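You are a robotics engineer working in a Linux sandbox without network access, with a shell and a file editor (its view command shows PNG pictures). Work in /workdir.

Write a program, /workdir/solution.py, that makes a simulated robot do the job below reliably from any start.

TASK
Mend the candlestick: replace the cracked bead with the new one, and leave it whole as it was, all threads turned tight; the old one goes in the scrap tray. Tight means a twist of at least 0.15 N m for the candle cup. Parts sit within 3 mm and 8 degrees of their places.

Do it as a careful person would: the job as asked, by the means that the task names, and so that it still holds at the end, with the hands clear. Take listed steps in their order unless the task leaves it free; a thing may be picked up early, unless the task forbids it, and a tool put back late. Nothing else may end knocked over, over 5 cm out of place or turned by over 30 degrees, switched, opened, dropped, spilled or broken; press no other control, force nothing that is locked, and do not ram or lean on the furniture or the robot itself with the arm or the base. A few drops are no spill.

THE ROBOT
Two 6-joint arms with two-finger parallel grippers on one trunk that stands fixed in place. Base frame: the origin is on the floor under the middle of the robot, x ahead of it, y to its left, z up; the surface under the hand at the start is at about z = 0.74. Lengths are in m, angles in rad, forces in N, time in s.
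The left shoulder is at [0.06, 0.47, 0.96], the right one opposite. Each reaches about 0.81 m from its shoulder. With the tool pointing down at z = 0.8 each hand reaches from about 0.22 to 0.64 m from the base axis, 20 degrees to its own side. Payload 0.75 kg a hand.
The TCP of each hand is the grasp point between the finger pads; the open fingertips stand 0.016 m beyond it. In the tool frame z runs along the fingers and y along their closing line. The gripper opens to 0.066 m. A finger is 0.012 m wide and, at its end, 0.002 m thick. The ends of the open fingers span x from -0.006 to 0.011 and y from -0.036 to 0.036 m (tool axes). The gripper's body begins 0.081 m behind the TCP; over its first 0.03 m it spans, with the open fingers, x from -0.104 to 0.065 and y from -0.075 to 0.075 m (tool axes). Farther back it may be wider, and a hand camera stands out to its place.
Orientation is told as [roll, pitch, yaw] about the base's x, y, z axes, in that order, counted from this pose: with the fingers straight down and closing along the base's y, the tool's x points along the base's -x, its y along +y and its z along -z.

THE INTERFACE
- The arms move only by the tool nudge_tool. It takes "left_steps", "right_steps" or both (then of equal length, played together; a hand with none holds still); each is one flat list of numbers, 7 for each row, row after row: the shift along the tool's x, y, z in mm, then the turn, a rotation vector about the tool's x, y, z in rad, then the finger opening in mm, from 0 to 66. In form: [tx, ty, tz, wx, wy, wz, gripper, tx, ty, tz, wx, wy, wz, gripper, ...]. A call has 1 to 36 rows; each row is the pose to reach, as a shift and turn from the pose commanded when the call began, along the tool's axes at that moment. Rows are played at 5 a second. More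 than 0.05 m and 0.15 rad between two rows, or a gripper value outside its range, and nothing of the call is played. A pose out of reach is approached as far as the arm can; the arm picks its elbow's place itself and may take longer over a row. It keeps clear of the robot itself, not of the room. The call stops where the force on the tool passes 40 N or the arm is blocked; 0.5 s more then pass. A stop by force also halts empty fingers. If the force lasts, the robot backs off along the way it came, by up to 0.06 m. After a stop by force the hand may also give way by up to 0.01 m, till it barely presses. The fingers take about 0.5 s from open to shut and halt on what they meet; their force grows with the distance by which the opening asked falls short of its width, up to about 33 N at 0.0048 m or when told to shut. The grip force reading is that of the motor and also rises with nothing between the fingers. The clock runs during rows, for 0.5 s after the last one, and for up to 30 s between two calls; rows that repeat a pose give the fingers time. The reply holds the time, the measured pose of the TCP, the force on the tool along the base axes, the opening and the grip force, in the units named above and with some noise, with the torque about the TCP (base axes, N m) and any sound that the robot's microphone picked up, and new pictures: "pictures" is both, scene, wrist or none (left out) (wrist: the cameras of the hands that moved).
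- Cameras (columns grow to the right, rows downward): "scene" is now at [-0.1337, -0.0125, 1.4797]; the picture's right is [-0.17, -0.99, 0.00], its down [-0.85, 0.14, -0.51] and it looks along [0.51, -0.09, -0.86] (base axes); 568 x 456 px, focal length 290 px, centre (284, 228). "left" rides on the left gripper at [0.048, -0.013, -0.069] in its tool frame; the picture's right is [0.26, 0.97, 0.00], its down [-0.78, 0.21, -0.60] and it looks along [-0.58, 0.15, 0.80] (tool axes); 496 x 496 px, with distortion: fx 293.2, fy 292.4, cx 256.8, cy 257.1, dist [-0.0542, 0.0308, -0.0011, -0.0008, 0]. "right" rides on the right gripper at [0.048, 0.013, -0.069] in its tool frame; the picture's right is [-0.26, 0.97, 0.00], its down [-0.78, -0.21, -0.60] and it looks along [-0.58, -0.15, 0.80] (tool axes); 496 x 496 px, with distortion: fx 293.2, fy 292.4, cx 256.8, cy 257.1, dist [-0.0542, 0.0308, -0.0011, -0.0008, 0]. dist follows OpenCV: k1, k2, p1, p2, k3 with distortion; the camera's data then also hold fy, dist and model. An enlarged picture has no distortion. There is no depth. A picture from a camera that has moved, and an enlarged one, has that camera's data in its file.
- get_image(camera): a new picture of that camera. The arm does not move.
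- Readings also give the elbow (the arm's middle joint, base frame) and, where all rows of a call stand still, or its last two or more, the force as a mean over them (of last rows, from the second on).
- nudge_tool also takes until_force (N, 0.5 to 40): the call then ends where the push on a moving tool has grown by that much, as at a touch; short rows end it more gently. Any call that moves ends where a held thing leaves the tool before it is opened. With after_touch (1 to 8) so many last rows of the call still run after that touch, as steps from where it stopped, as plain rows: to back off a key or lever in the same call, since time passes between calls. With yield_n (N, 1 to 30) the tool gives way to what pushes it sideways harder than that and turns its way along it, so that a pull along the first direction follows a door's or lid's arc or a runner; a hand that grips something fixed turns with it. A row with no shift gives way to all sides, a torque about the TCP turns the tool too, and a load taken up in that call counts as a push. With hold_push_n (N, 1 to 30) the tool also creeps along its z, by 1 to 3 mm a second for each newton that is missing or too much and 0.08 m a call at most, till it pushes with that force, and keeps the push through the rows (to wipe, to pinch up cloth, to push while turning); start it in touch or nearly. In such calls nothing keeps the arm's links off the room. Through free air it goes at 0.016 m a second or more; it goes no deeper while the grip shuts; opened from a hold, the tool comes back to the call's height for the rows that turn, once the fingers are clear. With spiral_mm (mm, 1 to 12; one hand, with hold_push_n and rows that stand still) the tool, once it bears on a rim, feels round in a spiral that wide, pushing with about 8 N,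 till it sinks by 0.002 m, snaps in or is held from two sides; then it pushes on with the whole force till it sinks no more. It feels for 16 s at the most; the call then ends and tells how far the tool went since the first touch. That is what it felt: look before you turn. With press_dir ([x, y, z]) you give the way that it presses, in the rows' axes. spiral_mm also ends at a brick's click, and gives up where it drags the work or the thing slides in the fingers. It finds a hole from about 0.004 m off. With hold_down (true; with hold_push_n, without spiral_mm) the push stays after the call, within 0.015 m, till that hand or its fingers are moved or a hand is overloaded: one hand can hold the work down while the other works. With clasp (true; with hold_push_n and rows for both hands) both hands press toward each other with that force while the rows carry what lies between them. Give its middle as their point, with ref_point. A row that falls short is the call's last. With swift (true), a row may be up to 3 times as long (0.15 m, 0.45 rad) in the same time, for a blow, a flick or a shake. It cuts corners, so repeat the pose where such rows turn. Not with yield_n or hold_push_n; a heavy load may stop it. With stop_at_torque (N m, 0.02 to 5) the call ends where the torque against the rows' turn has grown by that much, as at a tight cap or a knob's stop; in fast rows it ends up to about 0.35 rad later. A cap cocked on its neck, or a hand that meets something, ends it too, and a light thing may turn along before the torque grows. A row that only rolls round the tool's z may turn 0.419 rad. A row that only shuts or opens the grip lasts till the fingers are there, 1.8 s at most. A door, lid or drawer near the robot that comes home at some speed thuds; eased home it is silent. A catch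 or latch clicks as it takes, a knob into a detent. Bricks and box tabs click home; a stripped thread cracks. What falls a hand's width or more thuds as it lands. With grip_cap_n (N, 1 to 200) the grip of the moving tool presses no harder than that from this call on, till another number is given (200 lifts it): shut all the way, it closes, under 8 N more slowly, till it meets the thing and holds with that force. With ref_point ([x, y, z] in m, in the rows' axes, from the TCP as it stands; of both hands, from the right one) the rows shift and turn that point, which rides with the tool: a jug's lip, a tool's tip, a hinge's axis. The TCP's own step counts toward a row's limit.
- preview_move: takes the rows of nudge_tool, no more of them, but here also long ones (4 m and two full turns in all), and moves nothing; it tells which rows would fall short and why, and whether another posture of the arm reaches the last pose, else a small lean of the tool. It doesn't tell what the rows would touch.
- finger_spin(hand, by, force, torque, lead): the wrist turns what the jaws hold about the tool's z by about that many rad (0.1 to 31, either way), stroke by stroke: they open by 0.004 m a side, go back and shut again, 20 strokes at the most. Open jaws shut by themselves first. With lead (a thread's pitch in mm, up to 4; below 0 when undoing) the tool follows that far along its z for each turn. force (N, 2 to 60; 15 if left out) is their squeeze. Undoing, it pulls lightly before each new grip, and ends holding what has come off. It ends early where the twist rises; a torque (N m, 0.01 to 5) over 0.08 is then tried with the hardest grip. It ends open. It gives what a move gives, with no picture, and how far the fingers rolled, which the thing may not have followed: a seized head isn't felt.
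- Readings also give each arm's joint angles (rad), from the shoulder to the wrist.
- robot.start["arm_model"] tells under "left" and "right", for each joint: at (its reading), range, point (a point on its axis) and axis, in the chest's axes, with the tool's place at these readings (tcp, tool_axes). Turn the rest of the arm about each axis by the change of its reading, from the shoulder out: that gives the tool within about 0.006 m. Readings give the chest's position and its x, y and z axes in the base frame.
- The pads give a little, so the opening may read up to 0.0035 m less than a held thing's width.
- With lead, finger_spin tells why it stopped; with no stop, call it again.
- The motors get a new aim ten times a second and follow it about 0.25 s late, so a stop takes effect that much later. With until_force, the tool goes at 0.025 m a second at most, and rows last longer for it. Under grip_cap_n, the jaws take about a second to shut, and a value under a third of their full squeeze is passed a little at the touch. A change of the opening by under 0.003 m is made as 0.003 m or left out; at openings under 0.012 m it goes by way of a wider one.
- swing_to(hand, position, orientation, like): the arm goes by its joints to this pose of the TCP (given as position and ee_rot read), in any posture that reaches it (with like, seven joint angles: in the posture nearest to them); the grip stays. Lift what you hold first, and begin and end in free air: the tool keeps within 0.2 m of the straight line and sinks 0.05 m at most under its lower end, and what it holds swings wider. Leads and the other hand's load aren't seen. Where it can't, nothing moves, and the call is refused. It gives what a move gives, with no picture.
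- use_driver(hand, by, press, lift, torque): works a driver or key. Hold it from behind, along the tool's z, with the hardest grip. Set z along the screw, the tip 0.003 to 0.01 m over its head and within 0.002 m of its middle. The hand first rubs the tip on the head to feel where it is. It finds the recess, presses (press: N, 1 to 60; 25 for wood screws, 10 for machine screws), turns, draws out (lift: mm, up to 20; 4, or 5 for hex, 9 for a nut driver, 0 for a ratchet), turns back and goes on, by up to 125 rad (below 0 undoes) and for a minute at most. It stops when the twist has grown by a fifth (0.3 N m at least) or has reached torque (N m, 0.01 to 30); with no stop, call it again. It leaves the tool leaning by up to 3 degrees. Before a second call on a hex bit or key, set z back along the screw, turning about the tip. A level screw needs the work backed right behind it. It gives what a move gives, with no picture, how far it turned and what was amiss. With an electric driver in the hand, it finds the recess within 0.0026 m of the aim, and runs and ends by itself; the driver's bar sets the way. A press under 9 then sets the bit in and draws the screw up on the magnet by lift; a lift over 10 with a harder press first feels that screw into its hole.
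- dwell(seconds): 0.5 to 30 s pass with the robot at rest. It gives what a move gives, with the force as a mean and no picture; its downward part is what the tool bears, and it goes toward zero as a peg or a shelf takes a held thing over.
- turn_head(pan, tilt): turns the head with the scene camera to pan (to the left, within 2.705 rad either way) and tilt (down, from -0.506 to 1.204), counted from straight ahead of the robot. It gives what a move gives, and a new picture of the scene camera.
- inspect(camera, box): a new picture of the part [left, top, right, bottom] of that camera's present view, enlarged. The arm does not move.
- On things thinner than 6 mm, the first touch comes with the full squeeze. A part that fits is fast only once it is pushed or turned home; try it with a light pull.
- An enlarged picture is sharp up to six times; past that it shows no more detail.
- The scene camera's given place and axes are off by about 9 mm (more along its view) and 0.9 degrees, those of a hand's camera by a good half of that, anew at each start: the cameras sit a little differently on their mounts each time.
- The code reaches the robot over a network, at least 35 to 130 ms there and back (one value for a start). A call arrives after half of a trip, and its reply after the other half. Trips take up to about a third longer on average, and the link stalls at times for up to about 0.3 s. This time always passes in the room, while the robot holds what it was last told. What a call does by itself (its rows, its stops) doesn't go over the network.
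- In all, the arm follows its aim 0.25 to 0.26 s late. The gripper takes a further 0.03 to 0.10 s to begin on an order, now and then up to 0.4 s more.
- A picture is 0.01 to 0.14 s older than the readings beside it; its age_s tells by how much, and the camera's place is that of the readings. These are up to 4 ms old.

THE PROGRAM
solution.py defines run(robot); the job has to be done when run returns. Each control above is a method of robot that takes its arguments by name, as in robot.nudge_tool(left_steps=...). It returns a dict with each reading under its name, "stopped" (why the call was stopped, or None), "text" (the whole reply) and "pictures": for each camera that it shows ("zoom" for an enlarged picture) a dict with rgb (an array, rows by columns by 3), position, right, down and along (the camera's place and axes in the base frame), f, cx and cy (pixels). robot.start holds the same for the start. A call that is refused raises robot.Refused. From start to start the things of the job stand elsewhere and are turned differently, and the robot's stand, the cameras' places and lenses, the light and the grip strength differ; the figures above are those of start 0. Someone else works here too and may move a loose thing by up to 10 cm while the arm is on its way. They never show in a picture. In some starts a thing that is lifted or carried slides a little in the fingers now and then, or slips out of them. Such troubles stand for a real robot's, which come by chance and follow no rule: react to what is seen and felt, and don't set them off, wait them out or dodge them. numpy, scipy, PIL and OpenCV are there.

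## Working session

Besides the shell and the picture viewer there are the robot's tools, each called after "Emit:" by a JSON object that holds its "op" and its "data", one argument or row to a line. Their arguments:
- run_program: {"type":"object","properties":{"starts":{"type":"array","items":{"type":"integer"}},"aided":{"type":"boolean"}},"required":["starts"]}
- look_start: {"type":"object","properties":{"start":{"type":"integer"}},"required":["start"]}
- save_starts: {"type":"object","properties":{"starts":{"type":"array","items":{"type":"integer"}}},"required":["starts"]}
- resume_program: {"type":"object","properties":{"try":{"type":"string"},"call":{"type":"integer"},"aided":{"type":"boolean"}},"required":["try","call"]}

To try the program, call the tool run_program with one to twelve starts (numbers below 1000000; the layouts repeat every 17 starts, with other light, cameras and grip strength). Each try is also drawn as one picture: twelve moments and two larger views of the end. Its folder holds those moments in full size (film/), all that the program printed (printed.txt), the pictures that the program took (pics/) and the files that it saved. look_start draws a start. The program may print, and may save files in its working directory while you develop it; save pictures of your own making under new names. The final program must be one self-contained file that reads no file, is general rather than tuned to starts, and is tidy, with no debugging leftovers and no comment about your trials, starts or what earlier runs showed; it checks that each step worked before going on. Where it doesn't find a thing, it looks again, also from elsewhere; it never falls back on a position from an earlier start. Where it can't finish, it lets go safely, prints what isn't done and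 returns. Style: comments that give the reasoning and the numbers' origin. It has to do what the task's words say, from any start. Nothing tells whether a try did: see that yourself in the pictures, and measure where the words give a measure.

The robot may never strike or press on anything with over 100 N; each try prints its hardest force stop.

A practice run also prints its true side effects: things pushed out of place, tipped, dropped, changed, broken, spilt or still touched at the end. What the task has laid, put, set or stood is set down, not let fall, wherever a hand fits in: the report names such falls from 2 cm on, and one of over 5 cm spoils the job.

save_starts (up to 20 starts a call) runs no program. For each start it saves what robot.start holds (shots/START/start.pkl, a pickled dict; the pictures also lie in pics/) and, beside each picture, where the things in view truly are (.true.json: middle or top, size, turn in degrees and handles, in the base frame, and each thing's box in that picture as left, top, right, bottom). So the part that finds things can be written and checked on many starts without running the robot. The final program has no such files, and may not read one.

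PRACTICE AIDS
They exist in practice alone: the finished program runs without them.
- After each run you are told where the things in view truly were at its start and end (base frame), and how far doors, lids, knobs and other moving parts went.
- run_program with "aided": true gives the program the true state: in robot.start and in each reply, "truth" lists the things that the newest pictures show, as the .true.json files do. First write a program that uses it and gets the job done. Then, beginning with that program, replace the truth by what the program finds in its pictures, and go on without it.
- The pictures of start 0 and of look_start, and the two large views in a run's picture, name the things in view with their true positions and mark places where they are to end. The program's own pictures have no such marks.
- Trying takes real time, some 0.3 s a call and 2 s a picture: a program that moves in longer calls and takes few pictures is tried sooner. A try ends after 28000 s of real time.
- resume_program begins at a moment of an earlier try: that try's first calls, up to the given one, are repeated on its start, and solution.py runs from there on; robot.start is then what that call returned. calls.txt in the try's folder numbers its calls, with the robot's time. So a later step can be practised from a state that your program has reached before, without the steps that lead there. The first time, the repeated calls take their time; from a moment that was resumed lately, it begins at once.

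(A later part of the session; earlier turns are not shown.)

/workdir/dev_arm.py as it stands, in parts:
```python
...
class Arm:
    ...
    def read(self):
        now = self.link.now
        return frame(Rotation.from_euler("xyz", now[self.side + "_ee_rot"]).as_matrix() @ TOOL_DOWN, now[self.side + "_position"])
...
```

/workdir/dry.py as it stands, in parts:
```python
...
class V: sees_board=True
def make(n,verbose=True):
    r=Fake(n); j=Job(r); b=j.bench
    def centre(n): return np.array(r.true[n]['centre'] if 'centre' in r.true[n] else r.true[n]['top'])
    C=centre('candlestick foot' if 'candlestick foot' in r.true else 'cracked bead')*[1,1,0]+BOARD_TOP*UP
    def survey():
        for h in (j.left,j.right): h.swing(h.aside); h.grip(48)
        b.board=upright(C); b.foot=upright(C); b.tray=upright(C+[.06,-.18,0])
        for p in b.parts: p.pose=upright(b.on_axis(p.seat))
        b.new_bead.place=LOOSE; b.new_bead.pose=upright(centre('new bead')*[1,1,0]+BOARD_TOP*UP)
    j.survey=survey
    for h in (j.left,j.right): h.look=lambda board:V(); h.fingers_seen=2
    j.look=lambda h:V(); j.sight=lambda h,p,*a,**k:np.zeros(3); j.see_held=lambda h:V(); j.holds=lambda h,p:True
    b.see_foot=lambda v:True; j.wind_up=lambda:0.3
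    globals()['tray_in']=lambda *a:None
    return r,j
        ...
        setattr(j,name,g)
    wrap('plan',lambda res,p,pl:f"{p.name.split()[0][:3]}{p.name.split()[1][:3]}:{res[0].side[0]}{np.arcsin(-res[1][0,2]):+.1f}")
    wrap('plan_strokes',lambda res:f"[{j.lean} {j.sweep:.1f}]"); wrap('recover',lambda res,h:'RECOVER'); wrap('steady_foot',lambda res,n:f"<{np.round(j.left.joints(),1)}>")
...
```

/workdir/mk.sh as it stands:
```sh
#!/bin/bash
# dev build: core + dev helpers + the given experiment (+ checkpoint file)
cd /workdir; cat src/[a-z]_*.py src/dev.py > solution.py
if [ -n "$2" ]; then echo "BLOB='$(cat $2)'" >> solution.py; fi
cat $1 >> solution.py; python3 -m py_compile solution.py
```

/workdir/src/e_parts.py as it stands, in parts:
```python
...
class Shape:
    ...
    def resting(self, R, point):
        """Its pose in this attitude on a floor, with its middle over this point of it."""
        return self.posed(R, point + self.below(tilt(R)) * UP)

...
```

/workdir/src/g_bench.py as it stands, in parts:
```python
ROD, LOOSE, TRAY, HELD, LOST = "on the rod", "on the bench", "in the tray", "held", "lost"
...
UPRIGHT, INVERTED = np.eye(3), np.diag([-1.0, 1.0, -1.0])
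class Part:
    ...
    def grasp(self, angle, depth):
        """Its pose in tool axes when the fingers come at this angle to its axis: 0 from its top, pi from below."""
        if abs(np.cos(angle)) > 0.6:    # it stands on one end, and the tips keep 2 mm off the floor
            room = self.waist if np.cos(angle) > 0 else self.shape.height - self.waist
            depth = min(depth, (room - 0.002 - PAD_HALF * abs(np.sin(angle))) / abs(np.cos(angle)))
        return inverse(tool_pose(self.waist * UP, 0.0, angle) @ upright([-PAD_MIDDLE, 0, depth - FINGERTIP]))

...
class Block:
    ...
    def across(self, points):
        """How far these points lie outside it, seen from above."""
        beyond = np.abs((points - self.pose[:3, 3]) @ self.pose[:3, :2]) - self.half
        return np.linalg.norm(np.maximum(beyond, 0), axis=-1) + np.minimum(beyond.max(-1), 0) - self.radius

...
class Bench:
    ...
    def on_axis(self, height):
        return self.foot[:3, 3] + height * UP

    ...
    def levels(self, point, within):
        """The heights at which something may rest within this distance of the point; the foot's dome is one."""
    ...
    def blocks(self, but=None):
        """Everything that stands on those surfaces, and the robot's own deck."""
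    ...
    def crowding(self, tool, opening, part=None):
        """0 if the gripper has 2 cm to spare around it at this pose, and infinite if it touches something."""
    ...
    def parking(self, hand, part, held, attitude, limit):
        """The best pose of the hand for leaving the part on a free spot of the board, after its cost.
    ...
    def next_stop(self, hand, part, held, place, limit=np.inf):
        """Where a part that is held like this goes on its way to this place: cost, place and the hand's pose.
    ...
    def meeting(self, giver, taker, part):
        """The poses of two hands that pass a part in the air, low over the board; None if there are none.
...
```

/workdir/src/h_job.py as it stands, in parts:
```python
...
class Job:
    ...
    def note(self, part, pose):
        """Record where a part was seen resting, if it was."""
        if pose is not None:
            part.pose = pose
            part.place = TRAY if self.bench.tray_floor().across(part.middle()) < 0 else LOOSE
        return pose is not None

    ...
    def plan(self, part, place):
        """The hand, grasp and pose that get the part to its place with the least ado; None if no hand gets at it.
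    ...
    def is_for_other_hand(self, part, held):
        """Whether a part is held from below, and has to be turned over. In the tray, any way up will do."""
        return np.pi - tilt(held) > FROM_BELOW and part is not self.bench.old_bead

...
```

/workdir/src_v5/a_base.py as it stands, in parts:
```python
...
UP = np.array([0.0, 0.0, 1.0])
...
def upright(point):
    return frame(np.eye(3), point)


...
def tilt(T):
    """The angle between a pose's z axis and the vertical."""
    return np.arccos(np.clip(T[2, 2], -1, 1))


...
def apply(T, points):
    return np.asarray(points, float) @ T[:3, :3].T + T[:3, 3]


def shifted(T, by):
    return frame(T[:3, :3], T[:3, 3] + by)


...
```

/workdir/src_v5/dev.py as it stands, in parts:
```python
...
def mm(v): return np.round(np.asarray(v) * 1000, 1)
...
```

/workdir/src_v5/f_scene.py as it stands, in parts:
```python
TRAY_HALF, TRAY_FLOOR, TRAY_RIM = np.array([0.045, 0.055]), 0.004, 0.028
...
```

```bash
cd /workdir; cat src/dev.py; cat ev.sh rep.sh ed.py
```

```text
# ---------------- development only ----------------
import pickle, sys, base64, zlib, time, traceback
np.set_printoptions(precision=4, suppress=True, linewidth=170)
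_LOG = open('log.txt', 'w')
def log(*a, **k): print(*a, **k, file=_LOG); _LOG.flush()
T0 = time.time(); SHOTS = []; CALLS = [0]; JOB = [None]; DEPTH = [0]; STACK = []
def mm(v): return np.round(np.asarray(v) * 1000, 1)
def keep(tag, view, hand=None, **more):
    d = dict(view.__dict__); d['rgb'] = cv2.imencode('.png', view.rgb.astype(np.uint8))[1]
    SHOTS.append(dict(tag=tag, view=d, tool=None if hand is None else hand.pose(), gap=None if hand is None else hand.gap(), **more))
    return view
def dump(**more): pickle.dump((SHOTS, more), open('d.pkl', 'wb'))
def truth(r):
    T = {}
    for t in r.get('truth') or []:
        n = t['name']
        if n == 'gilt collar' and 'centre' in t:
            n = 'lower collar' if abs(t['centre'][2] - 0.8105) < 0.002 else 'upper collar'
        T.setdefault(n, t)
    return T
ORIGIN = [None]
def truth_line(r):
    T = truth(r); s = ''
    if ORIGIN[0] is None and 'candlestick foot' in T: ORIGIN[0] = np.array(T['candlestick foot']['centre']) * [1, 1, 0] + [0, 0, .752]
    for n in ('candlestick foot', 'candle cup', 'drip pan', 'upper collar', 'cracked bead', 'new bead'):
        t = T.get(n)
        if t and 'centre' in t and ORIGIN[0] is not None:
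            s += f" | {n.split()[0] if 'bead' in n else n.split()[-1]} {mm(np.array(t['centre']) - ORIGIN[0])} y{t.get('yaw')} t{t.get('tilt')}"
    return s
_call = Link.call
def _counted(self, control, **a):
    CALLS[0] += 1
    r = _call(self, control, **a)
    ex = [l for l in r['text'].split('\n') if l and not l.startswith(('t:', 'left_', 'right_', 'chest', 'head pan', 'truth')) and 'joints allow' not in l and 'picture' not in l.lower()[:40] and 'camera' not in l.lower()[:40]]
    if r.get('stopped') or any('sound' in l.lower() or 'heard' in l.lower() or 'thud' in l.lower() for l in ex):
        log('   ' * DEPTH[0], '!! call', CALLS[0], control, r.get('stopped'), ex)
    if r.get('truth'): self.truth = r
    return r
Link.call = _counted
def rel(p):
    b = JOB[0].bench
    return mm(apply(inverse(b.board), p)) if b.board is not None else mm(p)
def brief(a):
    if isinstance(a, Part): return a.name
    if isinstance(a, Hand): return a.side
    if isinstance(a, View): return 'view'
    if isinstance(a, np.ndarray) and a.shape == (4, 4):
        return f"T{rel(a[:3, 3])}z{np.round(a[:3, 2], 2)}" if a[2, 3] > 0.5 else f"H{mm(a[:3, 3])}z{np.round(a[:3, 2], 2)}"
    if isinstance(a, np.ndarray): return str(mm(a))
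    if isinstance(a, (tuple, list)): return '(' + ', '.join(brief(x) for x in a) + ')'
    if isinstance(a, float): return f'{a:.4g}'
    return getattr(a, '__name__', None) or str(a)
def traced(cls, name, after=None, quiet=False):
    f = getattr(cls, name)
    @functools.wraps(f)
    def g(self, *a, **k):
        pad = '   ' * DEPTH[0]; t0 = time.process_time(); STACK.append(name)
        if not quiet: log(pad, f"> {name} {brief(a)} #{CALLS[0]} t={JOB[0].link.now['t']} r={time.time() - T0:.0f}")
        DEPTH[0] += 1
        try:
            r = f(self, *a, **k)
        except Exception as e:
            log(pad, f"< {name} RAISED {type(e).__name__}: {e}")
            raise
        finally:
            DEPTH[0] -= 1; STACK.pop()
        s = after(self, r, *a, **k) if after else (brief(r) if r is not None else '')
        cpu = time.process_time() - t0
        if s or (quiet and cpu > 2): log(pad, f"< {name} {s}" + (f" cpu {cpu:.1f}" if quiet and cpu > 1 else ''))
        return r
    setattr(cls, name, g)
def _look(h, view, board):
    j = JOB[0]
    keep('/'.join(STACK), view, h, held=h.held if h.part else None, part=h.part.name if h.part else None, foot=j.bench.foot, board=j.bench.board, side=h.side,
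         parts={p.name: (p.place, p.pose) for p in j.bench.parts}, truth=getattr(h.link, 'truth', {}).get('truth'))
    return f"shot {len(SHOTS) - 1} board {view.sees_board} fingers {h.fingers_seen} tcp {rel(h.pose()[:3, 3])} gap {h.gap()}" + truth_line(getattr(h.link, 'truth', {}))
def _force(h): return f"F {h.value('contact_force')} gap {h.gap()} gf {h.value('grasp_force')}"
def _move(h, r, *goals, **k):
    a, u, an = h.miss(goals[-1])
    return f"{h.side[0]} #{CALLS[0]} to {rel(goals[-1][:3, 3])} miss {a * 1000:.1f} {u * 1000:.1f} {an:.3f} " + _force(h) + (f" tq {-np.dot(h.value('wrist_torque'), h.reading()[:3, 2]):.2f}" if 'spin_cup' in STACK else '')
def _mid(p): return f"{p.name} {p.place} mid {rel(p.middle())}"
def instrument():
    for n in ('survey', 'calibrate', 'search', 'bring', 'recover', 'plan', 'pick', 'put', 'let_go', 'set_down', 'thread', 'steady_foot', 'release_foot',
              'reach_round_cup', 'spin_cup', 'leave_cup', 'unscrew', 'wind_up', 'tighten', 'give_up', 'examine', 'hand_over', 'at_foot'):
        if hasattr(Job, n): traced(Job, n)
    traced(Job, 'plan_strokes', lambda j, r: f"lean {j.lean} sweep {j.sweep:.2f}", quiet=True)
    traced(Job, 'sight', lambda j, r, h, p, *a, **k: f"{_mid(p)} off {mm(r)} foot {rel(j.bench.foot[:3, 3])}", quiet=True)
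    traced(Job, 'see_held', lambda j, r, h: f"held mid {mm(apply(h.held, h.part.shape.height / 2 * UP))} axis {np.round(h.held[:3, 2], 3)} world mid {rel(apply(h.pose() @ h.held, h.part.shape.height / 2 * UP))} merits {np.round(MERITS[-9:], 2)}", quiet=True)
    traced(Job, 'overview', lambda j, r: (keep('overview', r), 'ok')[1] if r is not None else 'none', quiet=True)
    traced(Hand, 'look', _look, quiet=True)
    traced(Hand, 'move', _move, quiet=True)
    traced(Hand, 'press', lambda h, r, *a: _force(h) + f" tcp {rel(h.pose()[:3, 3])}", quiet=True)
    traced(Hand, 'grip', lambda h, r, *a, **k: f"{a} " + _force(h), quiet=True)
    traced(Hand, 'play', lambda h, r, *a, **k: f"tq {-np.dot(h.value('wrist_torque'), h.reading()[:3, 2]):.3f} lag {turn_of(h.reading()[:3, :3].T @ h.aim[:3, :3])[2]:.3f} gap {h.gap()} gf {h.value('grasp_force')}" if STACK[-1:] == ['wind_up'] else '', quiet=True)
    traced(Bench, 'travel', lambda b, r, h, g: _move(h, r, g) + f' twist {h.twist(g):.2f} q {np.round(h.joints(), 2)}', quiet=True)
    traced(Bench, 'spot', lambda b, r, v, p, m, rad, att: f"{p.name} r {rad} n {len(att)} " + ('none' if r is None else f"mid {rel(p.shape.middle(r))} axis {np.round(r[:3, 2], 2)}") + f" merits {np.round(sorted(MERITS)[::-1][:4], 2)}" if len(att) > 1 or rad > 0.2 or (r is not None and np.linalg.norm(p.shape.middle(r) - m) > 0.004) else '', quiet=True)
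    g0 = Bench.spot
    def sp(*a): MERITS.clear(); return g0(*a)
    Bench.spot = sp
    f = Sighting.merit
    def merit(self, T, met):
        r = f(self, T, met); MERITS.append(r); return r
    Sighting.merit = merit
    traced(Bench, 'see_on_rod', lambda b, r, v, p, hs: f"{p.name} {None if r is None else rel(r[:3, 3])} merits {np.round(MERITS[-len(hs):], 2)}", quiet=True)
    traced(Job, 'see_offered', lambda j, r, *a: f"{brief(r)} merits {np.round(MERITS[-3:], 2)}", quiet=True)
    traced(Sighting, 'sharpness', lambda s, r, T: (SHOTS[-1].update(showing=T), f"{r:.2f}")[1], quiet=True)
    traced(Hand, 'enlarge', lambda h, r, v, p, half: (keep('zoom/' + '/'.join(STACK), r, h, point=p, board=JOB[0].bench.board, truth=getattr(h.link, 'truth', {}).get('truth')), f"shot {len(SHOTS) - 1}")[1], quiet=True)
MERITS = []
_init = Job.__init__
def _jinit(self, robot):
    _init(self, robot); JOB[0] = self
    if robot.start.get('truth'): self.link.truth = robot.start; truth_line(robot.start)
Job.__init__ = _jinit

class _P(pickle.Pickler):
    def persistent_id(self, o):
        if isinstance(o, Link): return 'link'
        if isinstance(o, Shape): return [k for k in ('CUP', 'PAN', 'COLLAR', 'BEAD', 'FOOT') if globals()[k] is o][0]
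        if isinstance(o, type) and o.__name__ in ('Job', 'Hand', 'Bench', 'Part', 'Block', 'Chain', 'Calibration'): return o.__name__
def checkpoint(name):
    import io
    b = io.BytesIO(); _P(b).dump((JOB[0], CALLS[0], ORIGIN[0]))
    open(f'ck_{name}.txt', 'w').write(base64.b64encode(zlib.compress(b.getvalue())).decode())
    log('CHECKPOINT', name, CALLS[0])
def restore(robot, blob):
    import io
    link = Link(robot)
    class U(pickle.Unpickler):
        def persistent_load(self, k): return link if k == 'link' else globals()[k]
    JOB[0], CALLS[0], ORIGIN[0] = U(io.BytesIO(zlib.decompress(base64.b64decode(blob)))).load()
    return JOB[0]
def with_checkpoints():
    for n in ('bring', 'at_foot', 'examine'):
        def make(n, f):
            def g(self, *a):
                checkpoint(f"{CALLS[0]}_{n}_" + (a[0].name.split()[-1] if n != 'at_foot' else a[0].__name__))
                return f(self, *a)
            return g
        setattr(Job, n, make(n, getattr(Job, n)))
_run = run
def run(robot):
    instrument(); with_checkpoints(); t0 = time.time()
    try:
        body(robot)
    except Exception:
        log(traceback.format_exc()); print(traceback.format_exc()[-700:])
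    finally:
        log('END', CALLS[0], JOB[0].link.now['t'], 'real', round(time.time() - t0), 'cpu', round(time.process_time()))
        dump()
def body(robot): _run(robot)
#!/bin/bash
# events of a run: ./ev.sh 029_start35 [from] [to]
awk -v a=${2:-0} -v b=${3:-999999} 'NR>=a && NR<=b {print NR": "$0}' /workdir/runs/$1/log.txt | grep "DROPPED\|!!\|RAISED\|> bring\|< spot.* n [0-9][0-9]\|sharpness\|> hand_over\|> examine\|> search\|give_up\|< wind_up\|> at_foot\|END" | grep -v "< \(travel\|thread\|put\|pick\|set_down\|let_go\|play\|move\|bring\) RAISED.*\(dropped on\|stopped short\|moved\|where it was\)" | sed 's/  */ /g; s/; the commanded.*//; s/merits//; s/ t=[0-9.]* r=[0-9]*//' | cut -c1-${W:-135}
#!/bin/bash
# short report of runs
for d in /workdir/runs/$1_*; do echo "== $(basename $d) $(grep END $d/log.txt)"; grep -n "!!\|RAISED\|< wind_up\|< leave_cup\|plan_strokes\|Traceback\|Error" $d/log.txt | grep -v "< \(travel\|thread\|put\|pick\|set_down\|let_go\|play\|move\) RAISED" | sed 's/  */ /g; s/; the commanded.*//' | cut -c1-130; done
def sub(path, old, new, cnt=1):
    path='/workdir/src/'+path; s=open(path).read(); assert old in s, (path, old); open(path,'w').write(s.replace(old,new,cnt) if cnt else s.replace(old,new))
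def between(path, a, b, new):
    path='/workdir/src/'+path; s=open(path).read(); i=s.index(a); k=s.index(b,i) if b else len(s); open(path,'w').write(s[:i]+new+s[k:])
A,B,C,D,E,F,G,H,I,DEV='a_base.py b_view.py c_calib.py d_hand.py e_parts.py f_scene.py g_bench.py h_job.py i_run.py dev.py'.split()
```

```bash
cd /workdir; cat off.py; python3 - <<'E'
s=open('dry.py').read()
s=s.replace("    b.see_foot=lambda v:True;","    j.examine=lambda p:setattr(p,'doubtful',False)\n    b.see_foot=lambda v:True;")
s=s.replace("""{res[0].side[0]}{np.arcsin(-res[1][0,2]):+.1f}")""","""{res[0].side[0]}{np.arcsin(-res[1][0,2]):+.1f}" if res else 'NOPLAN')""")
open('dry.py','w').write(s)
E
(python3 dry.py 0 1 2 3 4 5 6 7 8 > d1.txt 2>&1 &) ; python3 dry.py 9 10 11 12 13 14 15 16 > d2.txt 2>&1; sleep 20; cut -c1-330 d1.txt d2.txt
```

```text
# offline helpers
import pickle,sys,glob,json,os
for f in sorted(glob.glob('/workdir/src/[a-h]_*.py')): exec(compile(open(f).read(),f,'exec'))
np.set_printoptions(precision=4, suppress=True, linewidth=170)
def mm(v): return np.round(np.asarray(v)*1000,1)
def draw(img,uv,col=(255,0,255),k=1,r=12):
    for u in uv:
        if np.all(np.abs(u)<1e4): cv2.circle(img,(int(round((u[0]+.5)*k*16-8)),int(round((u[1]+.5)*k*16-8))),r,col,-1,cv2.LINE_AA,4)
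def tile(imgs,cols,path='/workdir/m.png',size=None):
    if size: imgs=[cv2.resize(i,(size,int(size*i.shape[0]/i.shape[1])),interpolation=cv2.INTER_AREA) for i in imgs]
    h=max(i.shape[0] for i in imgs); w=max(i.shape[1] for i in imgs)
    W=np.zeros((h*((len(imgs)+cols-1)//cols),w*cols,3),np.uint8)
    for k,i in enumerate(imgs): W[(k//cols)*h:(k//cols)*h+i.shape[0],(k%cols)*w:(k%cols)*w+i.shape[1]]=i
    cv2.imwrite(path,W[...,::-1])
def loadpic(f):
    j=json.load(open(f[:-4]+'.json')); j['rgb']=cv2.imread(f)[...,::-1]; return View(j)
def ray(v,uv):
    d=np.r_[(np.array(uv)-v.centre)/v.focal,1]; return v.pose[:3,:3]@d
def onz(v,uv,z):
    d=ray(v,uv); return v.pose[:3,3]+d*(z-v.pose[2,3])/d[2]
def rundir(n): return glob.glob(f'/workdir/runs/{int(n):03d}_*')[0] if str(n).isdigit() else '/workdir/runs/'+n
class Shots:
    def __init__(s,n): s.S,s.more=pickle.load(open(rundir(n)+'/d.pkl','rb'))
    def __len__(s): return len(s.S)
    def __getitem__(s,k):
        d=s.S[k]; v=View.__new__(View); v.__dict__=dict(d['view']); v.rgb=cv2.imdecode(v.rgb,1).astype(np.float32); v.meta=d; return v
def label(im,t): cv2.putText(im,str(t),(5,16),0,0.5,(255,255,0),1,cv2.LINE_AA); return im
def crop(v,point,half,size=300,gamma=0.7,camera=None,outline=None):
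    cam=v.pose if camera is None else camera
    mid=v.project(point,cam); k=size/2/(half/np.linalg.norm(point-cam[:3,3])*v.focal[0])
    M=np.array([[k,0,size/2-k*mid[0]],[0,k,size/2-k*mid[1]]])
    im=cv2.warpAffine((255*(v.rgb/255)**gamma).astype(np.uint8),M,(size,size),flags=cv2.INTER_CUBIC)
    if outline is not None:
        shape,T=outline; c=inverse(T)@cam; draw(im,(v.project(shape.outline(c[:3,3])[0],c)-mid)*k+size/2,r=12)
    return im
def true_of(m,name):
    for t in m['truth'] or []:
        n=t['name']
        if n=='gilt collar' and 'centre' in t: n='lower collar' if abs(t['centre'][2]-.8105)<.002 else 'upper collar'
        if n==name and 'centre' in t: return t
def true_origin(S):
    for s in S.S:
        t=s.get('truth') and true_of(s,'repair board')
        if t: return np.array(t['centre'])*[1,1,0]+BOARD_TOP*UP
def true_point(m,t,O=None):
    b=true_of(m,'repair board'); O=np.array(b['centre'])*[1,1,0]+BOARD_TOP*UP if b else O
    return apply(m['board'],np.array(t['centre'])-O)
0 ok t=660 calls=236 cpu=43 <[ 1.1  0.9  1.4 -1.2  0.5  0.2]> [0.3 1.2] cancup:r+0.2 dripan:r+0.2 uppcol:r+0.2 crabea:r+0.2 newbea:l+0.5 uppcol:r+0.2 dripan:r+0.2 cancup:r+0.2 <[ 1.1  0.9  1.4 -1.2  0.5  0.2]> [0.3 1.2]
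1 ok t=478 calls=184 cpu=18 <[ 1.3  0.9  1.5 -1.2  0.7  0.4]> [0.0 2.4] cancup:r-0.0 dripan:r-0.0 uppcol:r-0.0 crabea:r-0.0 newbea:l+0.3 uppcol:r-0.0 dripan:r-0.0 cancup:r+0.0 <[ 1.3  0.9  1.5 -1.2  0.7  0.4]> [0.0 2.4]
2 ok t=466 calls=182 cpu=18 <[ 1.3  0.9  1.5 -1.2  0.7  0.4]> [0.0 2.4] cancup:r-0.0 dripan:r-0.0 uppcol:r-0.0 crabea:r-0.0 newbea:r+0.4 uppcol:r+0.0 dripan:r-0.0 cancup:r+0.0 <[ 1.3  0.9  1.5 -1.2  0.7  0.4]> [0.0 2.4]
3 ok t=661 calls=236 cpu=40 <[ 1.1  0.9  1.4 -1.2  0.5  0.2]> [0.3 1.2] cancup:r+0.2 dripan:r+0.2 uppcol:r+0.2 crabea:r+0.2 newbea:l+0.6 uppcol:r+0.2 dripan:r+0.2 cancup:r+0.2 <[ 1.1  0.9  1.4 -1.2  0.5  0.2]> [0.3 1.2]
4 ok t=465 calls=182 cpu=16 <[ 1.3  0.9  1.4 -1.3  0.5  0.3]> [0.0 2.4] cancup:r-0.0 dripan:r-0.0 uppcol:r-0.0 crabea:r-0.0 newbea:r+0.2 uppcol:r-0.0 dripan:r-0.0 cancup:r-0.0 <[ 1.3  0.9  1.4 -1.3  0.5  0.3]> [0.0 2.4]
5 ok t=481 calls=184 cpu=20 <[ 1.2  0.9  1.5 -1.4  0.5  0.4]> [0.0 2.4] cancup:r+0.1 dripan:r-0.0 uppcol:r+0.1 crabea:r+0.1 newbea:l+0.4 uppcol:r+0.1 dripan:r+0.0 cancup:r+0.1 <[ 1.2  0.9  1.5 -1.4  0.5  0.4]> [0.0 2.4]
6 ok t=472 calls=182 cpu=24 <[ 1.1  1.1  1.1 -1.   0.6 -0.1]> [0.0 2.4] cancup:r+0.1 dripan:r+0.1 uppcol:r+0.1 crabea:r+0.1 newbea:r+0.6 uppcol:r+0.1 dripan:r+0.1 cancup:r+0.1 <[ 1.1  1.1  1.1 -1.   0.6 -0.1]> [0.0 2.4]
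9 ok t=464 calls=182 cpu=17 <[ 0.9  0.8  1.6  1.4  0.5 -0.4]> [0.0 2.4] cancup:r-0.0 dripan:r-0.0 uppcol:r-0.0 crabea:r-0.0 newbea:r+0.1 uppcol:r-0.0 dripan:r-0.0 cancup:r-0.0 <[ 0.9  0.8  1.6  1.4  0.5 -0.4]> [0.0 2.4]
10 ok t=481 calls=184 cpu=26 <[ 1.2  0.9  1.5 -1.4  0.5  0.4]> [0.0 2.4] cancup:r+0.1 dripan:r-0.0 uppcol:r+0.1 crabea:r+0.1 newbea:l+0.5 uppcol:r+0.1 dripan:r+0.0 cancup:r+0.1 <[ 1.2  0.9  1.5 -1.4  0.5  0.4]> [0.0 2.4]
11 ok t=479 calls=184 cpu=18 <[ 1.3  0.9  1.5 -1.2  0.7  0.4]> [0.0 2.4] cancup:r-0.0 dripan:r-0.0 uppcol:r-0.0 crabea:r-0.0 newbea:l+0.4 uppcol:r-0.0 dripan:r-0.0 cancup:r-0.0 <[ 1.3  0.9  1.5 -1.2  0.7  0.4]> [0.0 2.4]
12 ok t=465 calls=182 cpu=17 <[ 1.3  0.9  1.4 -1.3  0.5  0.3]> [0.0 2.4] cancup:r-0.0 dripan:r-0.0 uppcol:r-0.0 crabea:r-0.0 newbea:r+0.2 uppcol:r-0.0 dripan:r-0.0 cancup:r-0.0 <[ 1.3  0.9  1.4 -1.3  0.5  0.3]> [0.0 2.4]
13 ok t=481 calls=184 cpu=23 <[ 1.2  0.9  1.5 -1.4  0.5  0.4]> [0.0 2.4] cancup:r+0.1 dripan:r-0.0 uppcol:r+0.1 crabea:r+0.1 newbea:l+0.4 uppcol:r+0.1 dripan:r-0.0 cancup:r+0.1 <[ 1.2  0.9  1.5 -1.4  0.5  0.4]> [0.0 2.4]
14 ok t=479 calls=184 cpu=17 <[ 1.3  0.9  1.5 -1.2  0.7  0.4]> [0.0 2.4] cancup:r-0.0 dripan:r-0.0 uppcol:r-0.0 crabea:r-0.0 newbea:l+0.3 uppcol:r-0.0 dripan:r-0.0 cancup:r+0.0 <[ 1.3  0.9  1.5 -1.2  0.7  0.4]> [0.0 2.4]
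15 ok t=660 calls=236 cpu=38 <[ 1.1  0.9  1.4 -1.2  0.5  0.2]> [0.3 1.2] cancup:r+0.2 dripan:r+0.2 uppcol:r+0.2 crabea:r+0.2 newbea:l+0.6 uppcol:r+0.2 dripan:r+0.2 cancup:r+0.2 <[ 1.1  0.9  1.4 -1.2  0.5  0.2]> [0.3 1.2]
16 ok t=467 calls=182 cpu=17 <[ 1.3  1.   1.2 -1.1  0.6 -0. ]> [0.0 2.4] cancup:r-0.0 dripan:r-0.0 uppcol:r-0.0 crabea:r-0.0 newbea:r+0.3 uppcol:r-0.0 dripan:r-0.0 cancup:r-0.0 <[ 1.3  1.   1.2 -1.1  0.6 -0. ]> [0.0 2.4]
```

```bash
cd /workdir; cat d1.txt | tail -2 | cut -c1-200; cat > an26.py <<'E'
# plan feasibility on random fallen poses
exec(open('/workdir/dry.py').read().split("if __name__")[0])
rng=np.random.default_rng(int(sys.argv[1]))
for n in (0,1,4,5,6,7,16)[int(sys.argv[1])::2]:
    r,j=make(n); b=j.bench; j.survey()
    for trial in range(14):
        part=(b.cup,b.pan,b.collar,b.new_bead,b.cup)[trial%5]
        for p in b.parts: p.place=ROD; p.pose=upright(b.on_axis(p.seat))
        # parts above are parked
        for p in (b.cup,b.pan,b.collar):
            p.place=HELD
        b.old_bead.place=TRAY; b.old_bead.pose=shifted(b.tray,TRAY_FLOOR*UP); b.new_bead.place=ROD if part is not b.new_bead else HELD
        for p in (b.cup,b.pan,b.collar):
            if p is part: continue
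            if p.seat<part.seat: p.place=ROD; p.pose=upright(b.on_axis(p.seat)); continue
            held=p.grasp(0,p.depth); _,tool=b.parking(j.right,p,held,UPRIGHT,np.inf); p.pose=tool@held; p.place=LOOSE
        while True:
            pt=b.on_axis(0)+np.r_[rng.uniform(-.13,.13,2),0]
            R=part.attitudes[1] if rng.random()<.35 or part.shape.flat else part.attitudes[rng.integers(14,34)]
            lv=b.levels(pt,0.0001)[0]; pose=part.shape.resting(R,np.r_[pt[:2],lv])
            pts=apply(pose,part.shape.rims)
            if min(k.across(pts).min() for k in b.blocks(but=part))>0.001: break
        j.note(part,pose); part.doubtful=False
        t0=time.process_time(); g=j.plan(part,ROD); t1=time.process_time()-t0
        s='NONE'
        if g:
            h,held,tool=g; s=f"{h.side} ang {np.pi-tilt(held):.2f} lean {np.pi-tilt(tool):.2f} crowd {b.crowding(tool,part.opening,part):.2f} "
            h.held=held; part.place=HELD
            if j.is_for_other_hand(part,held):
                m=b.meeting(h,j.left if h is j.right else j.right,part); s+='HANDOVER '+('ok' if m else 'NO MEETING')
            else:
                c,stop,t=b.next_stop(h,part,held,ROD); s+=f"{stop} cost {c:.1f} tilt {tilt(t@held):.2f}"
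        print(n,part.name[:9],mm(pt-b.on_axis(0))[:2].round(),f"tilt {tilt(pose):.2f} cpu {t1:.1f}",s,flush=True)
E
(timeout 560 python3 an26.py 0 > d1.txt 2>&1 &) ; timeout 560 python3 an26.py 1 > d2.txt 2>&1; sleep 10; cat d1.txt d2.txt | cut -c1-120
```

```text
6 ok t=472 calls=182 cpu=24 <[ 1.1  1.1  1.1 -1.   0.6 -0.1]> [0.0 2.4] cancup:r+0.1 dripan:r+0.1 uppcol:r+0.1 crabea:r+0.1 newbea:r+0.6 uppcol:r+0.1 dripan:r+0.1 cancup:r+0.1 <[ 1.1  1.1  1.1 -1.   0
7 ok t=463 calls=182 cpu=19 <[ 0.9  0.8  1.6  1.4  0.5 -0.4]> [0.0 2.4] cancup:r-0.0 dripan:r-0.0 uppcol:r-0.0 crabea:r-0.0 newbea:r+0.3 uppcol:r+0.0 dripan:r-0.0 cancup:r-0.0 <[ 0.9  0.8  1.6  1.4  0
0 candle cu [ 36. -60.] tilt 3.14 cpu 3.7 right ang 2.74 lean 0.40 crowd 0.28 HANDOVER ok
0 drip pan [-126.   82.] tilt 3.14 cpu 2.7 left ang 3.14 lean 0.00 crowd 0.00 HANDOVER ok
0 upper col [28. 60.] tilt 3.14 cpu 4.0 left ang 2.39 lean 0.75 crowd 0.79 HANDOVER ok
0 new bead [113.  82.] tilt 3.14 cpu 9.1 left ang 2.54 lean 0.60 crowd 0.00 HANDOVER ok
0 candle cu [94. 11.] tilt 3.14 cpu 5.4 NONE
0 candle cu [ -20. -123.] tilt 3.14 cpu 4.8 right ang 3.14 lean 0.00 crowd 0.01 HANDOVER ok
0 drip pan [-30. 129.] tilt 3.14 cpu 6.0 left ang 2.94 lean 0.20 crowd 0.00 HANDOVER ok
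0 upper col [-29. -95.] tilt 3.14 cpu 4.0 right ang 3.04 lean 0.10 crowd 0.00 HANDOVER ok
0 new bead [101. 113.] tilt 1.57 cpu 2.8 NONE
0 candle cu [-28. 102.] tilt 3.14 cpu 4.8 left ang 2.84 lean 0.30 crowd 0.00 HANDOVER ok
0 candle cu [ 75. -68.] tilt 1.57 cpu 2.3 right ang 1.97 lean 0.50 crowd 1.00 HANDOVER ok
0 drip pan [-43. -91.] tilt 3.14 cpu 3.6 right ang 3.14 lean 0.00 crowd 0.06 HANDOVER ok
0 upper col [ 77. -70.] tilt 3.14 cpu 6.8 right ang 2.84 lean 0.30 crowd 0.13 HANDOVER ok
0 new bead [-25. -78.] tilt 3.14 cpu 4.8 right ang 3.14 lean 0.00 crowd 0.13 HANDOVER ok
4 candle cu [-78. 115.] tilt 1.57 cpu 1.1 left ang 2.07 lean 0.50 crowd 0.00 HANDOVER ok
4 drip pan [118.  -0.] tilt 3.14 cpu 7.4 right ang 2.84 lean 0.30 crowd 0.00 HANDOVER ok
4 upper col [-10.  67.] tilt 3.14 cpu 3.0 left ang 2.74 lean 0.40 crowd 0.13 HANDOVER ok
4 new bead [ 8. 74.] tilt 1.57 cpu 2.1 left ang 0.82 lean 0.80 crowd 0.31 on the bench cost 4.5 tilt 0.00
4 candle cu [61. 55.] tilt 1.57 cpu 10.0 left ang 0.82 lean 0.80 crowd 0.02 on the bench cost 4.7 tilt 0.00
4 candle cu [ 60. 111.] tilt 1.57 cpu 2.3 right ang 2.07 lean 0.50 crowd 1.60 HANDOVER ok
4 drip pan [-126.   94.] tilt 3.14 cpu 2.6 right ang 2.99 lean 0.15 crowd 0.00 HANDOVER ok
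4 upper col [119. -91.] tilt 3.14 cpu 6.1 right ang 3.14 lean 0.00 crowd 0.02 HANDOVER ok
4 new bead [101.  84.] tilt 1.57 cpu 6.5 left ang 0.82 lean 0.75 crowd 0.00 on the bench cost 4.9 tilt 0.00
4 candle cu [ 78. 110.] tilt 3.14 cpu 7.2 left ang 2.74 lean 0.40 crowd 0.00 HANDOVER ok
4 candle cu [-120.   60.] tilt 1.57 cpu 1.3 right ang 2.07 lean 0.50 crowd 0.27 HANDOVER ok
4 drip pan [  3. 112.] tilt 3.14 cpu 4.4 right ang 2.84 lean 0.30 crowd 0.00 HANDOVER ok
4 upper col [-18. 121.] tilt 3.14 cpu 3.9 right ang 2.84 lean 0.30 crowd 0.00 HANDOVER ok
4 new bead [-63. -67.] tilt 1.57 cpu 1.9 right ang 2.17 lean 0.60 crowd 1.02 HANDOVER ok
6 candle cu [-71. -98.] tilt 3.14 cpu 4.9 right ang 3.14 lean 0.00 crowd 0.01 HANDOVER ok
6 drip pan [83. 33.] tilt 3.14 cpu 6.6 NONE
6 upper col [ 91. -92.] tilt 3.14 cpu 4.9 right ang 2.94 lean 0.20 crowd 0.15 HANDOVER ok
6 new bead [-110.   40.] tilt 3.14 cpu 4.7 right ang 3.14 lean 0.00 crowd 0.00 HANDOVER ok
6 candle cu [ 53. 115.] tilt 3.14 cpu 6.4 left ang 2.54 lean 0.60 crowd 0.05 HANDOVER ok
1 candle cu [  3. 117.] tilt 3.14 cpu 5.2 left ang 3.14 lean 0.00 crowd 0.04 HANDOVER ok
1 drip pan [117. -49.] tilt 3.14 cpu 7.0 right ang 2.84 lean 0.30 crowd 0.00 HANDOVER ok
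1 upper col [ 85. -24.] tilt 3.14 cpu 5.9 right ang 2.74 lean 0.40 crowd 0.10 HANDOVER ok
1 new bead [-123.   66.] tilt 1.57 cpu 1.1 left ang 1.77 lean 0.20 crowd 0.54 HANDOVER ok
1 candle cu [ 75. -51.] tilt 1.57 cpu 1.4 right ang 2.07 lean 0.50 crowd 0.07 HANDOVER ok
1 candle cu [-95. -25.] tilt 3.14 cpu 3.2 right ang 3.14 lean 0.00 crowd 0.29 HANDOVER ok
1 drip pan [-62.  65.] tilt 3.14 cpu 3.4 right ang 3.04 lean 0.10 crowd 0.20 HANDOVER ok
1 upper col [ -4. 125.] tilt 3.14 cpu 5.2 left ang 3.14 lean 0.00 crowd 0.03 HANDOVER ok
1 new bead [-88. 122.] tilt 1.57 cpu 4.5 left ang 0.82 lean 0.75 crowd 0.00 on the bench cost 4.9 tilt 0.00
1 candle cu [32. 72.] tilt 1.57 cpu 8.2 left ang 0.82 lean 0.80 crowd 0.22 on the bench cost 4.7 tilt 0.00
1 candle cu [-114.   37.] tilt 1.57 cpu 1.4 right ang 1.77 lean 0.20 crowd 0.10 HANDOVER ok
1 drip pan [-92.  83.] tilt 3.14 cpu 2.8 right ang 2.94 lean 0.20 crowd 0.00 HANDOVER ok
1 upper col [ 75. -80.] tilt 3.14 cpu 5.6 right ang 3.14 lean 0.00 crowd 0.02 HANDOVER ok
1 new bead [98. -7.] tilt 3.14 cpu 7.1 right ang 2.84 lean 0.30 crowd 0.08 HANDOVER ok
5 candle cu [-128.   38.] tilt 1.57 cpu 1.8 right ang 0.82 lean 0.80 crowd 1.00 on the bench cost 4.1 tilt 0.00
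5 drip pan [ 87. -57.] tilt 3.14 cpu 6.0 right ang 2.74 lean 0.40 crowd 0.01 HANDOVER ok
5 upper col [36. 79.] tilt 3.14 cpu 5.7 left ang 2.74 lean 0.40 crowd 0.08 HANDOVER ok
5 new bead [-91.  -5.] tilt 1.57 cpu 0.9 left ang 2.07 lean 0.50 crowd 0.17 HANDOVER ok
5 candle cu [109.  85.] tilt 1.57 cpu 2.8 left ang 2.07 lean 0.58 crowd 0.00 HANDOVER ok
5 candle cu [-66.  70.] tilt 3.14 cpu 3.1 right ang 2.74 lean 0.40 crowd 0.00 HANDOVER ok
5 drip pan [-87. -32.] tilt 3.14 cpu 3.8 right ang 3.04 lean 0.10 crowd 0.03 HANDOVER ok
5 upper col [ 50. -84.] tilt 3.14 cpu 4.7 right ang 3.04 lean 0.10 crowd 0.07 HANDOVER ok
5 new bead [-128.  -62.] tilt 1.57 cpu 1.3 right ang 2.02 lean 0.54 crowd 0.29 HANDOVER ok
5 candle cu [-102.   35.] tilt 1.57 cpu 1.3 right ang 2.17 lean 0.60 crowd 0.00 HANDOVER ok
5 candle cu [34. 81.] tilt 3.14 cpu 4.2 left ang 2.74 lean 0.40 crowd 0.10 HANDOVER ok
5 drip pan [ 11. -79.] tilt 3.14 cpu 3.0 right ang 2.84 lean 0.30 crowd 0.06 HANDOVER ok
5 upper col [-67. -63.] tilt 3.14 cpu 3.8 right ang 3.04 lean 0.10 crowd 0.04 HANDOVER ok
5 new bead [-63.  68.] tilt 1.57 cpu 4.4 left ang 2.07 lean 0.50 crowd 0.00 HANDOVER ok
7 candle cu [-102.  -77.] tilt 3.14 cpu 3.0 right ang 3.14 lean 0.00 crowd 0.03 HANDOVER ok
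7 drip pan [123.  71.] tilt 3.14 cpu 2.7 NONE
7 upper col [67. 25.] tilt 3.14 cpu 4.2 right ang 3.04 lean 0.10 crowd 0.72 HANDOVER ok
7 new bead [ -3. -75.] tilt 3.14 cpu 3.9 right ang 2.99 lean 0.15 crowd 0.01 HANDOVER ok
7 candle cu [ 2. 74.] tilt 3.14 cpu 3.1 left ang 2.74 lean 0.40 crowd 0.01 HANDOVER ok
7 candle cu [70.  7.] tilt 3.14 cpu 3.6 right ang 2.84 lean 0.30 crowd 0.42 HANDOVER ok
7 drip pan [121. -26.] tilt 3.14 cpu 2.7 NONE
7 upper col [ 90. -98.] tilt 3.14 cpu 3.4 right ang 3.14 lean 0.00 crowd 0.13 HANDOVER ok
7 new bead [-81. -28.] tilt 3.14 cpu 3.1 right ang 2.99 lean 0.15 crowd 0.61 HANDOVER ok
7 candle cu [ 89. -29.] tilt 1.57 cpu 3.9 right ang 1.42 lean 0.15 crowd 0.13 on the bench cost 12.3 tilt 1.57
7 candle cu [-27. 115.] tilt 3.14 cpu 2.9 right ang 3.04 lean 0.10 crowd 0.03 HANDOVER ok
7 drip pan [127.  67.] tilt 3.14 cpu 3.2 right ang 2.84 lean 0.30 crowd 0.00 HANDOVER ok
7 upper col [123. -56.] tilt 3.14 cpu 2.9 NONE
7 new bead [-15. -76.] tilt 1.57 cpu 1.7 right ang 2.02 lean 0.54 crowd 2.19 HANDOVER ok
```

```bash
cd /workdir; pkill -f an26.py; cp -r src src_v6; ./mk.sh xs.py
```

```text
(no output)
```

Emit:
{"op": "run_program", "data": {
  "starts": [18,22,24,38],
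  "aided": true
}}

```text
start 18: the program ran to its end; ended at 1034 s after 470 calls; force stops 0; side effects: none; picture: runs/030_start18/film.png
truly, at the start (base frame, m): silver stem middle [0.38, -0.048, 0.791], turned -90.0 degrees; gilt collar middle [0.38, -0.048, 0.81], turned -90.0 degrees; new bead middle [0.388, 0.09, 0.765], turned 30.0 degrees; drip pan middle [0.38, -0.048, 0.855], turned -90.0 degrees; candle cup middle [0.38, -0.048, 0.873], turned -90.0 degrees; cracked bead middle [0.38, -0.048, 0.828], turned -90.0 degrees; candle scrap top [0.44, -0.228, 0.756], turned -90.0 degrees; candlestick foot middle [0.38, -0.048, 0.808], turned -90.0 degrees; scrap tray middle [0.44, -0.228, 0.766], turned -90.0 degrees; repair board middle [0.38, -0.048, 0.75], turned -90.0 degrees; candlestick leaflet middle [0.734, -0.161, 0.873], turned -105.0 degrees
truly, at the end (base frame, m): silver stem middle [0.381, -0.049, 0.791], turned -90.0 degrees; gilt collar middle [0.381, -0.049, 0.81], turned -90.0 degrees; new bead middle [0.381, -0.049, 0.828], turned 144.0 degrees; gilt collar middle [0.381, -0.048, 0.845], turned -45.0 degrees; drip pan middle [0.201, -0.084, 0.745], turned 86.0 degrees; candle cup middle [0.289, -0.17, 0.771], turned 114.0 degrees; cracked bead middle [0.444, -0.229, 0.769], turned -144.0 degrees; candle scrap top [0.44, -0.228, 0.756], turned -90.0 degrees; scrap tray middle [0.44, -0.228, 0.766], turned -90.0 degrees; candlestick foot middle [0.381, -0.049, 0.808], turned -90.0 degrees; repair board middle [0.38, -0.048, 0.75], turned -90.0 degrees
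Stopped, because the drip pan doesn't get on the rod: it isn't where it was. Not done: the drip pan isn't on the rod; the candle cup isn't on the rod; the cup isn't turned tight.

start 22: the program ran to its end; ended at 729 s after 178 calls; force stops 0; side effects: candle sconce on the floor; picture: runs/030_start22/film.png
truly, at the start (base frame, m): silver stem middle [0.43, -0.048, 0.791], turned -90.0 degrees; gilt collar middle [0.43, -0.048, 0.81], turned -90.0 degrees; new bead middle [0.401, 0.081, 0.765], turned -102.0 degrees; drip pan middle [0.43, -0.048, 0.855], turned -90.0 degrees; candle cup middle [0.43, -0.048, 0.873], turned -90.0 degrees; cracked bead middle [0.43, -0.048, 0.828], turned -90.0 degrees; candle scrap top [0.49, -0.228, 0.756], turned -90.0 degrees; candlestick foot middle [0.43, -0.048, 0.808], turned -90.0 degrees; repair board middle [0.43, -0.048, 0.75], turned -90.0 degrees; scrap tray middle [0.49, -0.228, 0.766], turned -90.0 degrees
truly, at the end (base frame, m): silver stem middle [0.431, -0.049, 0.791], turned -90.0 degrees; gilt collar middle [0.431, -0.049, 0.81], turned -90.0 degrees; new bead middle [0.401, 0.081, 0.765], turned -102.0 degrees; drip pan middle [0.431, -0.049, 0.855], turned -90.0 degrees; cracked bead middle [0.431, -0.049, 0.828], turned -90.0 degrees; candle scrap top [0.49, -0.228, 0.756], turned -90.0 degrees; scrap tray middle [0.49, -0.228, 0.766], turned -90.0 degrees; candlestick foot middle [0.431, -0.049, 0.808], turned -90.0 degrees
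Stopped, because the candle cup isn't to be found. Not done: the cracked bead isn't in the tray; the new bead isn't on the rod; the candle cup isn't on the rod; the cup isn't turned tight.

start 24: the program ran to its end; ended at 1001 s after 433 calls; force stops 0; side effects: none; picture: runs/030_start24/film.png
truly, at the start (base frame, m): silver stem middle [0.33, -0.098, 0.791], turned -90.0 degrees; gilt collar middle [0.33, -0.098, 0.81], turned -90.0 degrees; new bead middle [0.418, 0.018, 0.765], turned 95.0 degrees; drip pan middle [0.33, -0.098, 0.855], turned -90.0 degrees; candle cup middle [0.33, -0.098, 0.873], turned -90.0 degrees; cracked bead middle [0.33, -0.098, 0.828], turned -90.0 degrees; candle scrap top [0.39, -0.278, 0.756], turned -90.0 degrees; scrap tray middle [0.39, -0.278, 0.766], turned -90.0 degrees; candlestick foot middle [0.33, -0.098, 0.808], turned -90.0 degrees; repair board middle [0.33, -0.098, 0.75], turned -90.0 degrees
truly, at the end (base frame, m): silver stem middle [0.331, -0.098, 0.791], turned -91.0 degrees; gilt collar middle [0.331, -0.098, 0.81], turned -91.0 degrees; new bead middle [0.332, -0.098, 0.828], turned 95.0 degrees; drip pan middle [0.332, -0.098, 0.855], turned 40.0 degrees; candle cup middle [0.331, -0.097, 0.873], turned 118.0 degrees; cracked bead middle [0.39, -0.277, 0.769], turned 36.0 degrees; candle scrap top [0.391, -0.278, 0.756], turned -90.0 degrees; scrap tray middle [0.391, -0.278, 0.766], turned -90.0 degrees; candlestick foot middle [0.331, -0.097, 0.808], turned -91.0 degrees; repair board middle [0.331, -0.098, 0.75], turned -90.0 degrees; nail brush middle [0.662, 0.6, 0.917], turned -90.0 degrees
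The candlestick is mended, and the cracked bead lies in the scrap tray.

start 38: the program ran to its end; ended at 1107 s after 539 calls; force stops 0; side effects: none; picture: runs/030_start38/film.png
truly, at the start (base frame, m): silver stem middle [0.38, -0.098, 0.791], turned -90.0 degrees; gilt collar middle [0.38, -0.098, 0.81], turned -90.0 degrees; new bead middle [0.413, -0.009, 0.765], turned -179.0 degrees; drip pan middle [0.38, -0.098, 0.855], turned -90.0 degrees; candle cup middle [0.38, -0.098, 0.873], turned -90.0 degrees; cracked bead middle [0.38, -0.098, 0.828], turned -90.0 degrees; candle scrap top [0.44, -0.278, 0.756], turned -90.0 degrees; candlestick foot middle [0.38, -0.098, 0.808], turned -90.0 degrees; repair board middle [0.38, -0.098, 0.75], turned -90.0 degrees; scrap tray middle [0.44, -0.278, 0.766], turned -90.0 degrees; candlestick leaflet middle [0.723, -0.015, 0.873], turned -75.0 degrees
truly, at the end (base frame, m): silver stem middle [0.381, -0.099, 0.791], turned -89.0 degrees; gilt collar middle [0.381, -0.1, 0.81], turned -90.0 degrees; new bead middle [0.381, -0.1, 0.828], turned -160.0 degrees; gilt collar middle [0.381, -0.1, 0.845], turned -175.0 degrees; drip pan middle [0.381, -0.1, 0.855], turned -70.0 degrees; candle cup middle [0.381, -0.099, 0.873], turned -6.0 degrees; cracked bead middle [0.431, -0.277, 0.769], turned -144.0 degrees; candle scrap top [0.44, -0.279, 0.756], turned -90.0 degrees; scrap tray middle [0.44, -0.279, 0.766], turned -90.0 degrees; candlestick foot middle [0.381, -0.099, 0.808], turned -91.0 degrees; repair board middle [0.38, -0.099, 0.75], turned -90.0 degrees
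The candlestick is mended, and the cracked bead lies in the scrap tray.
```

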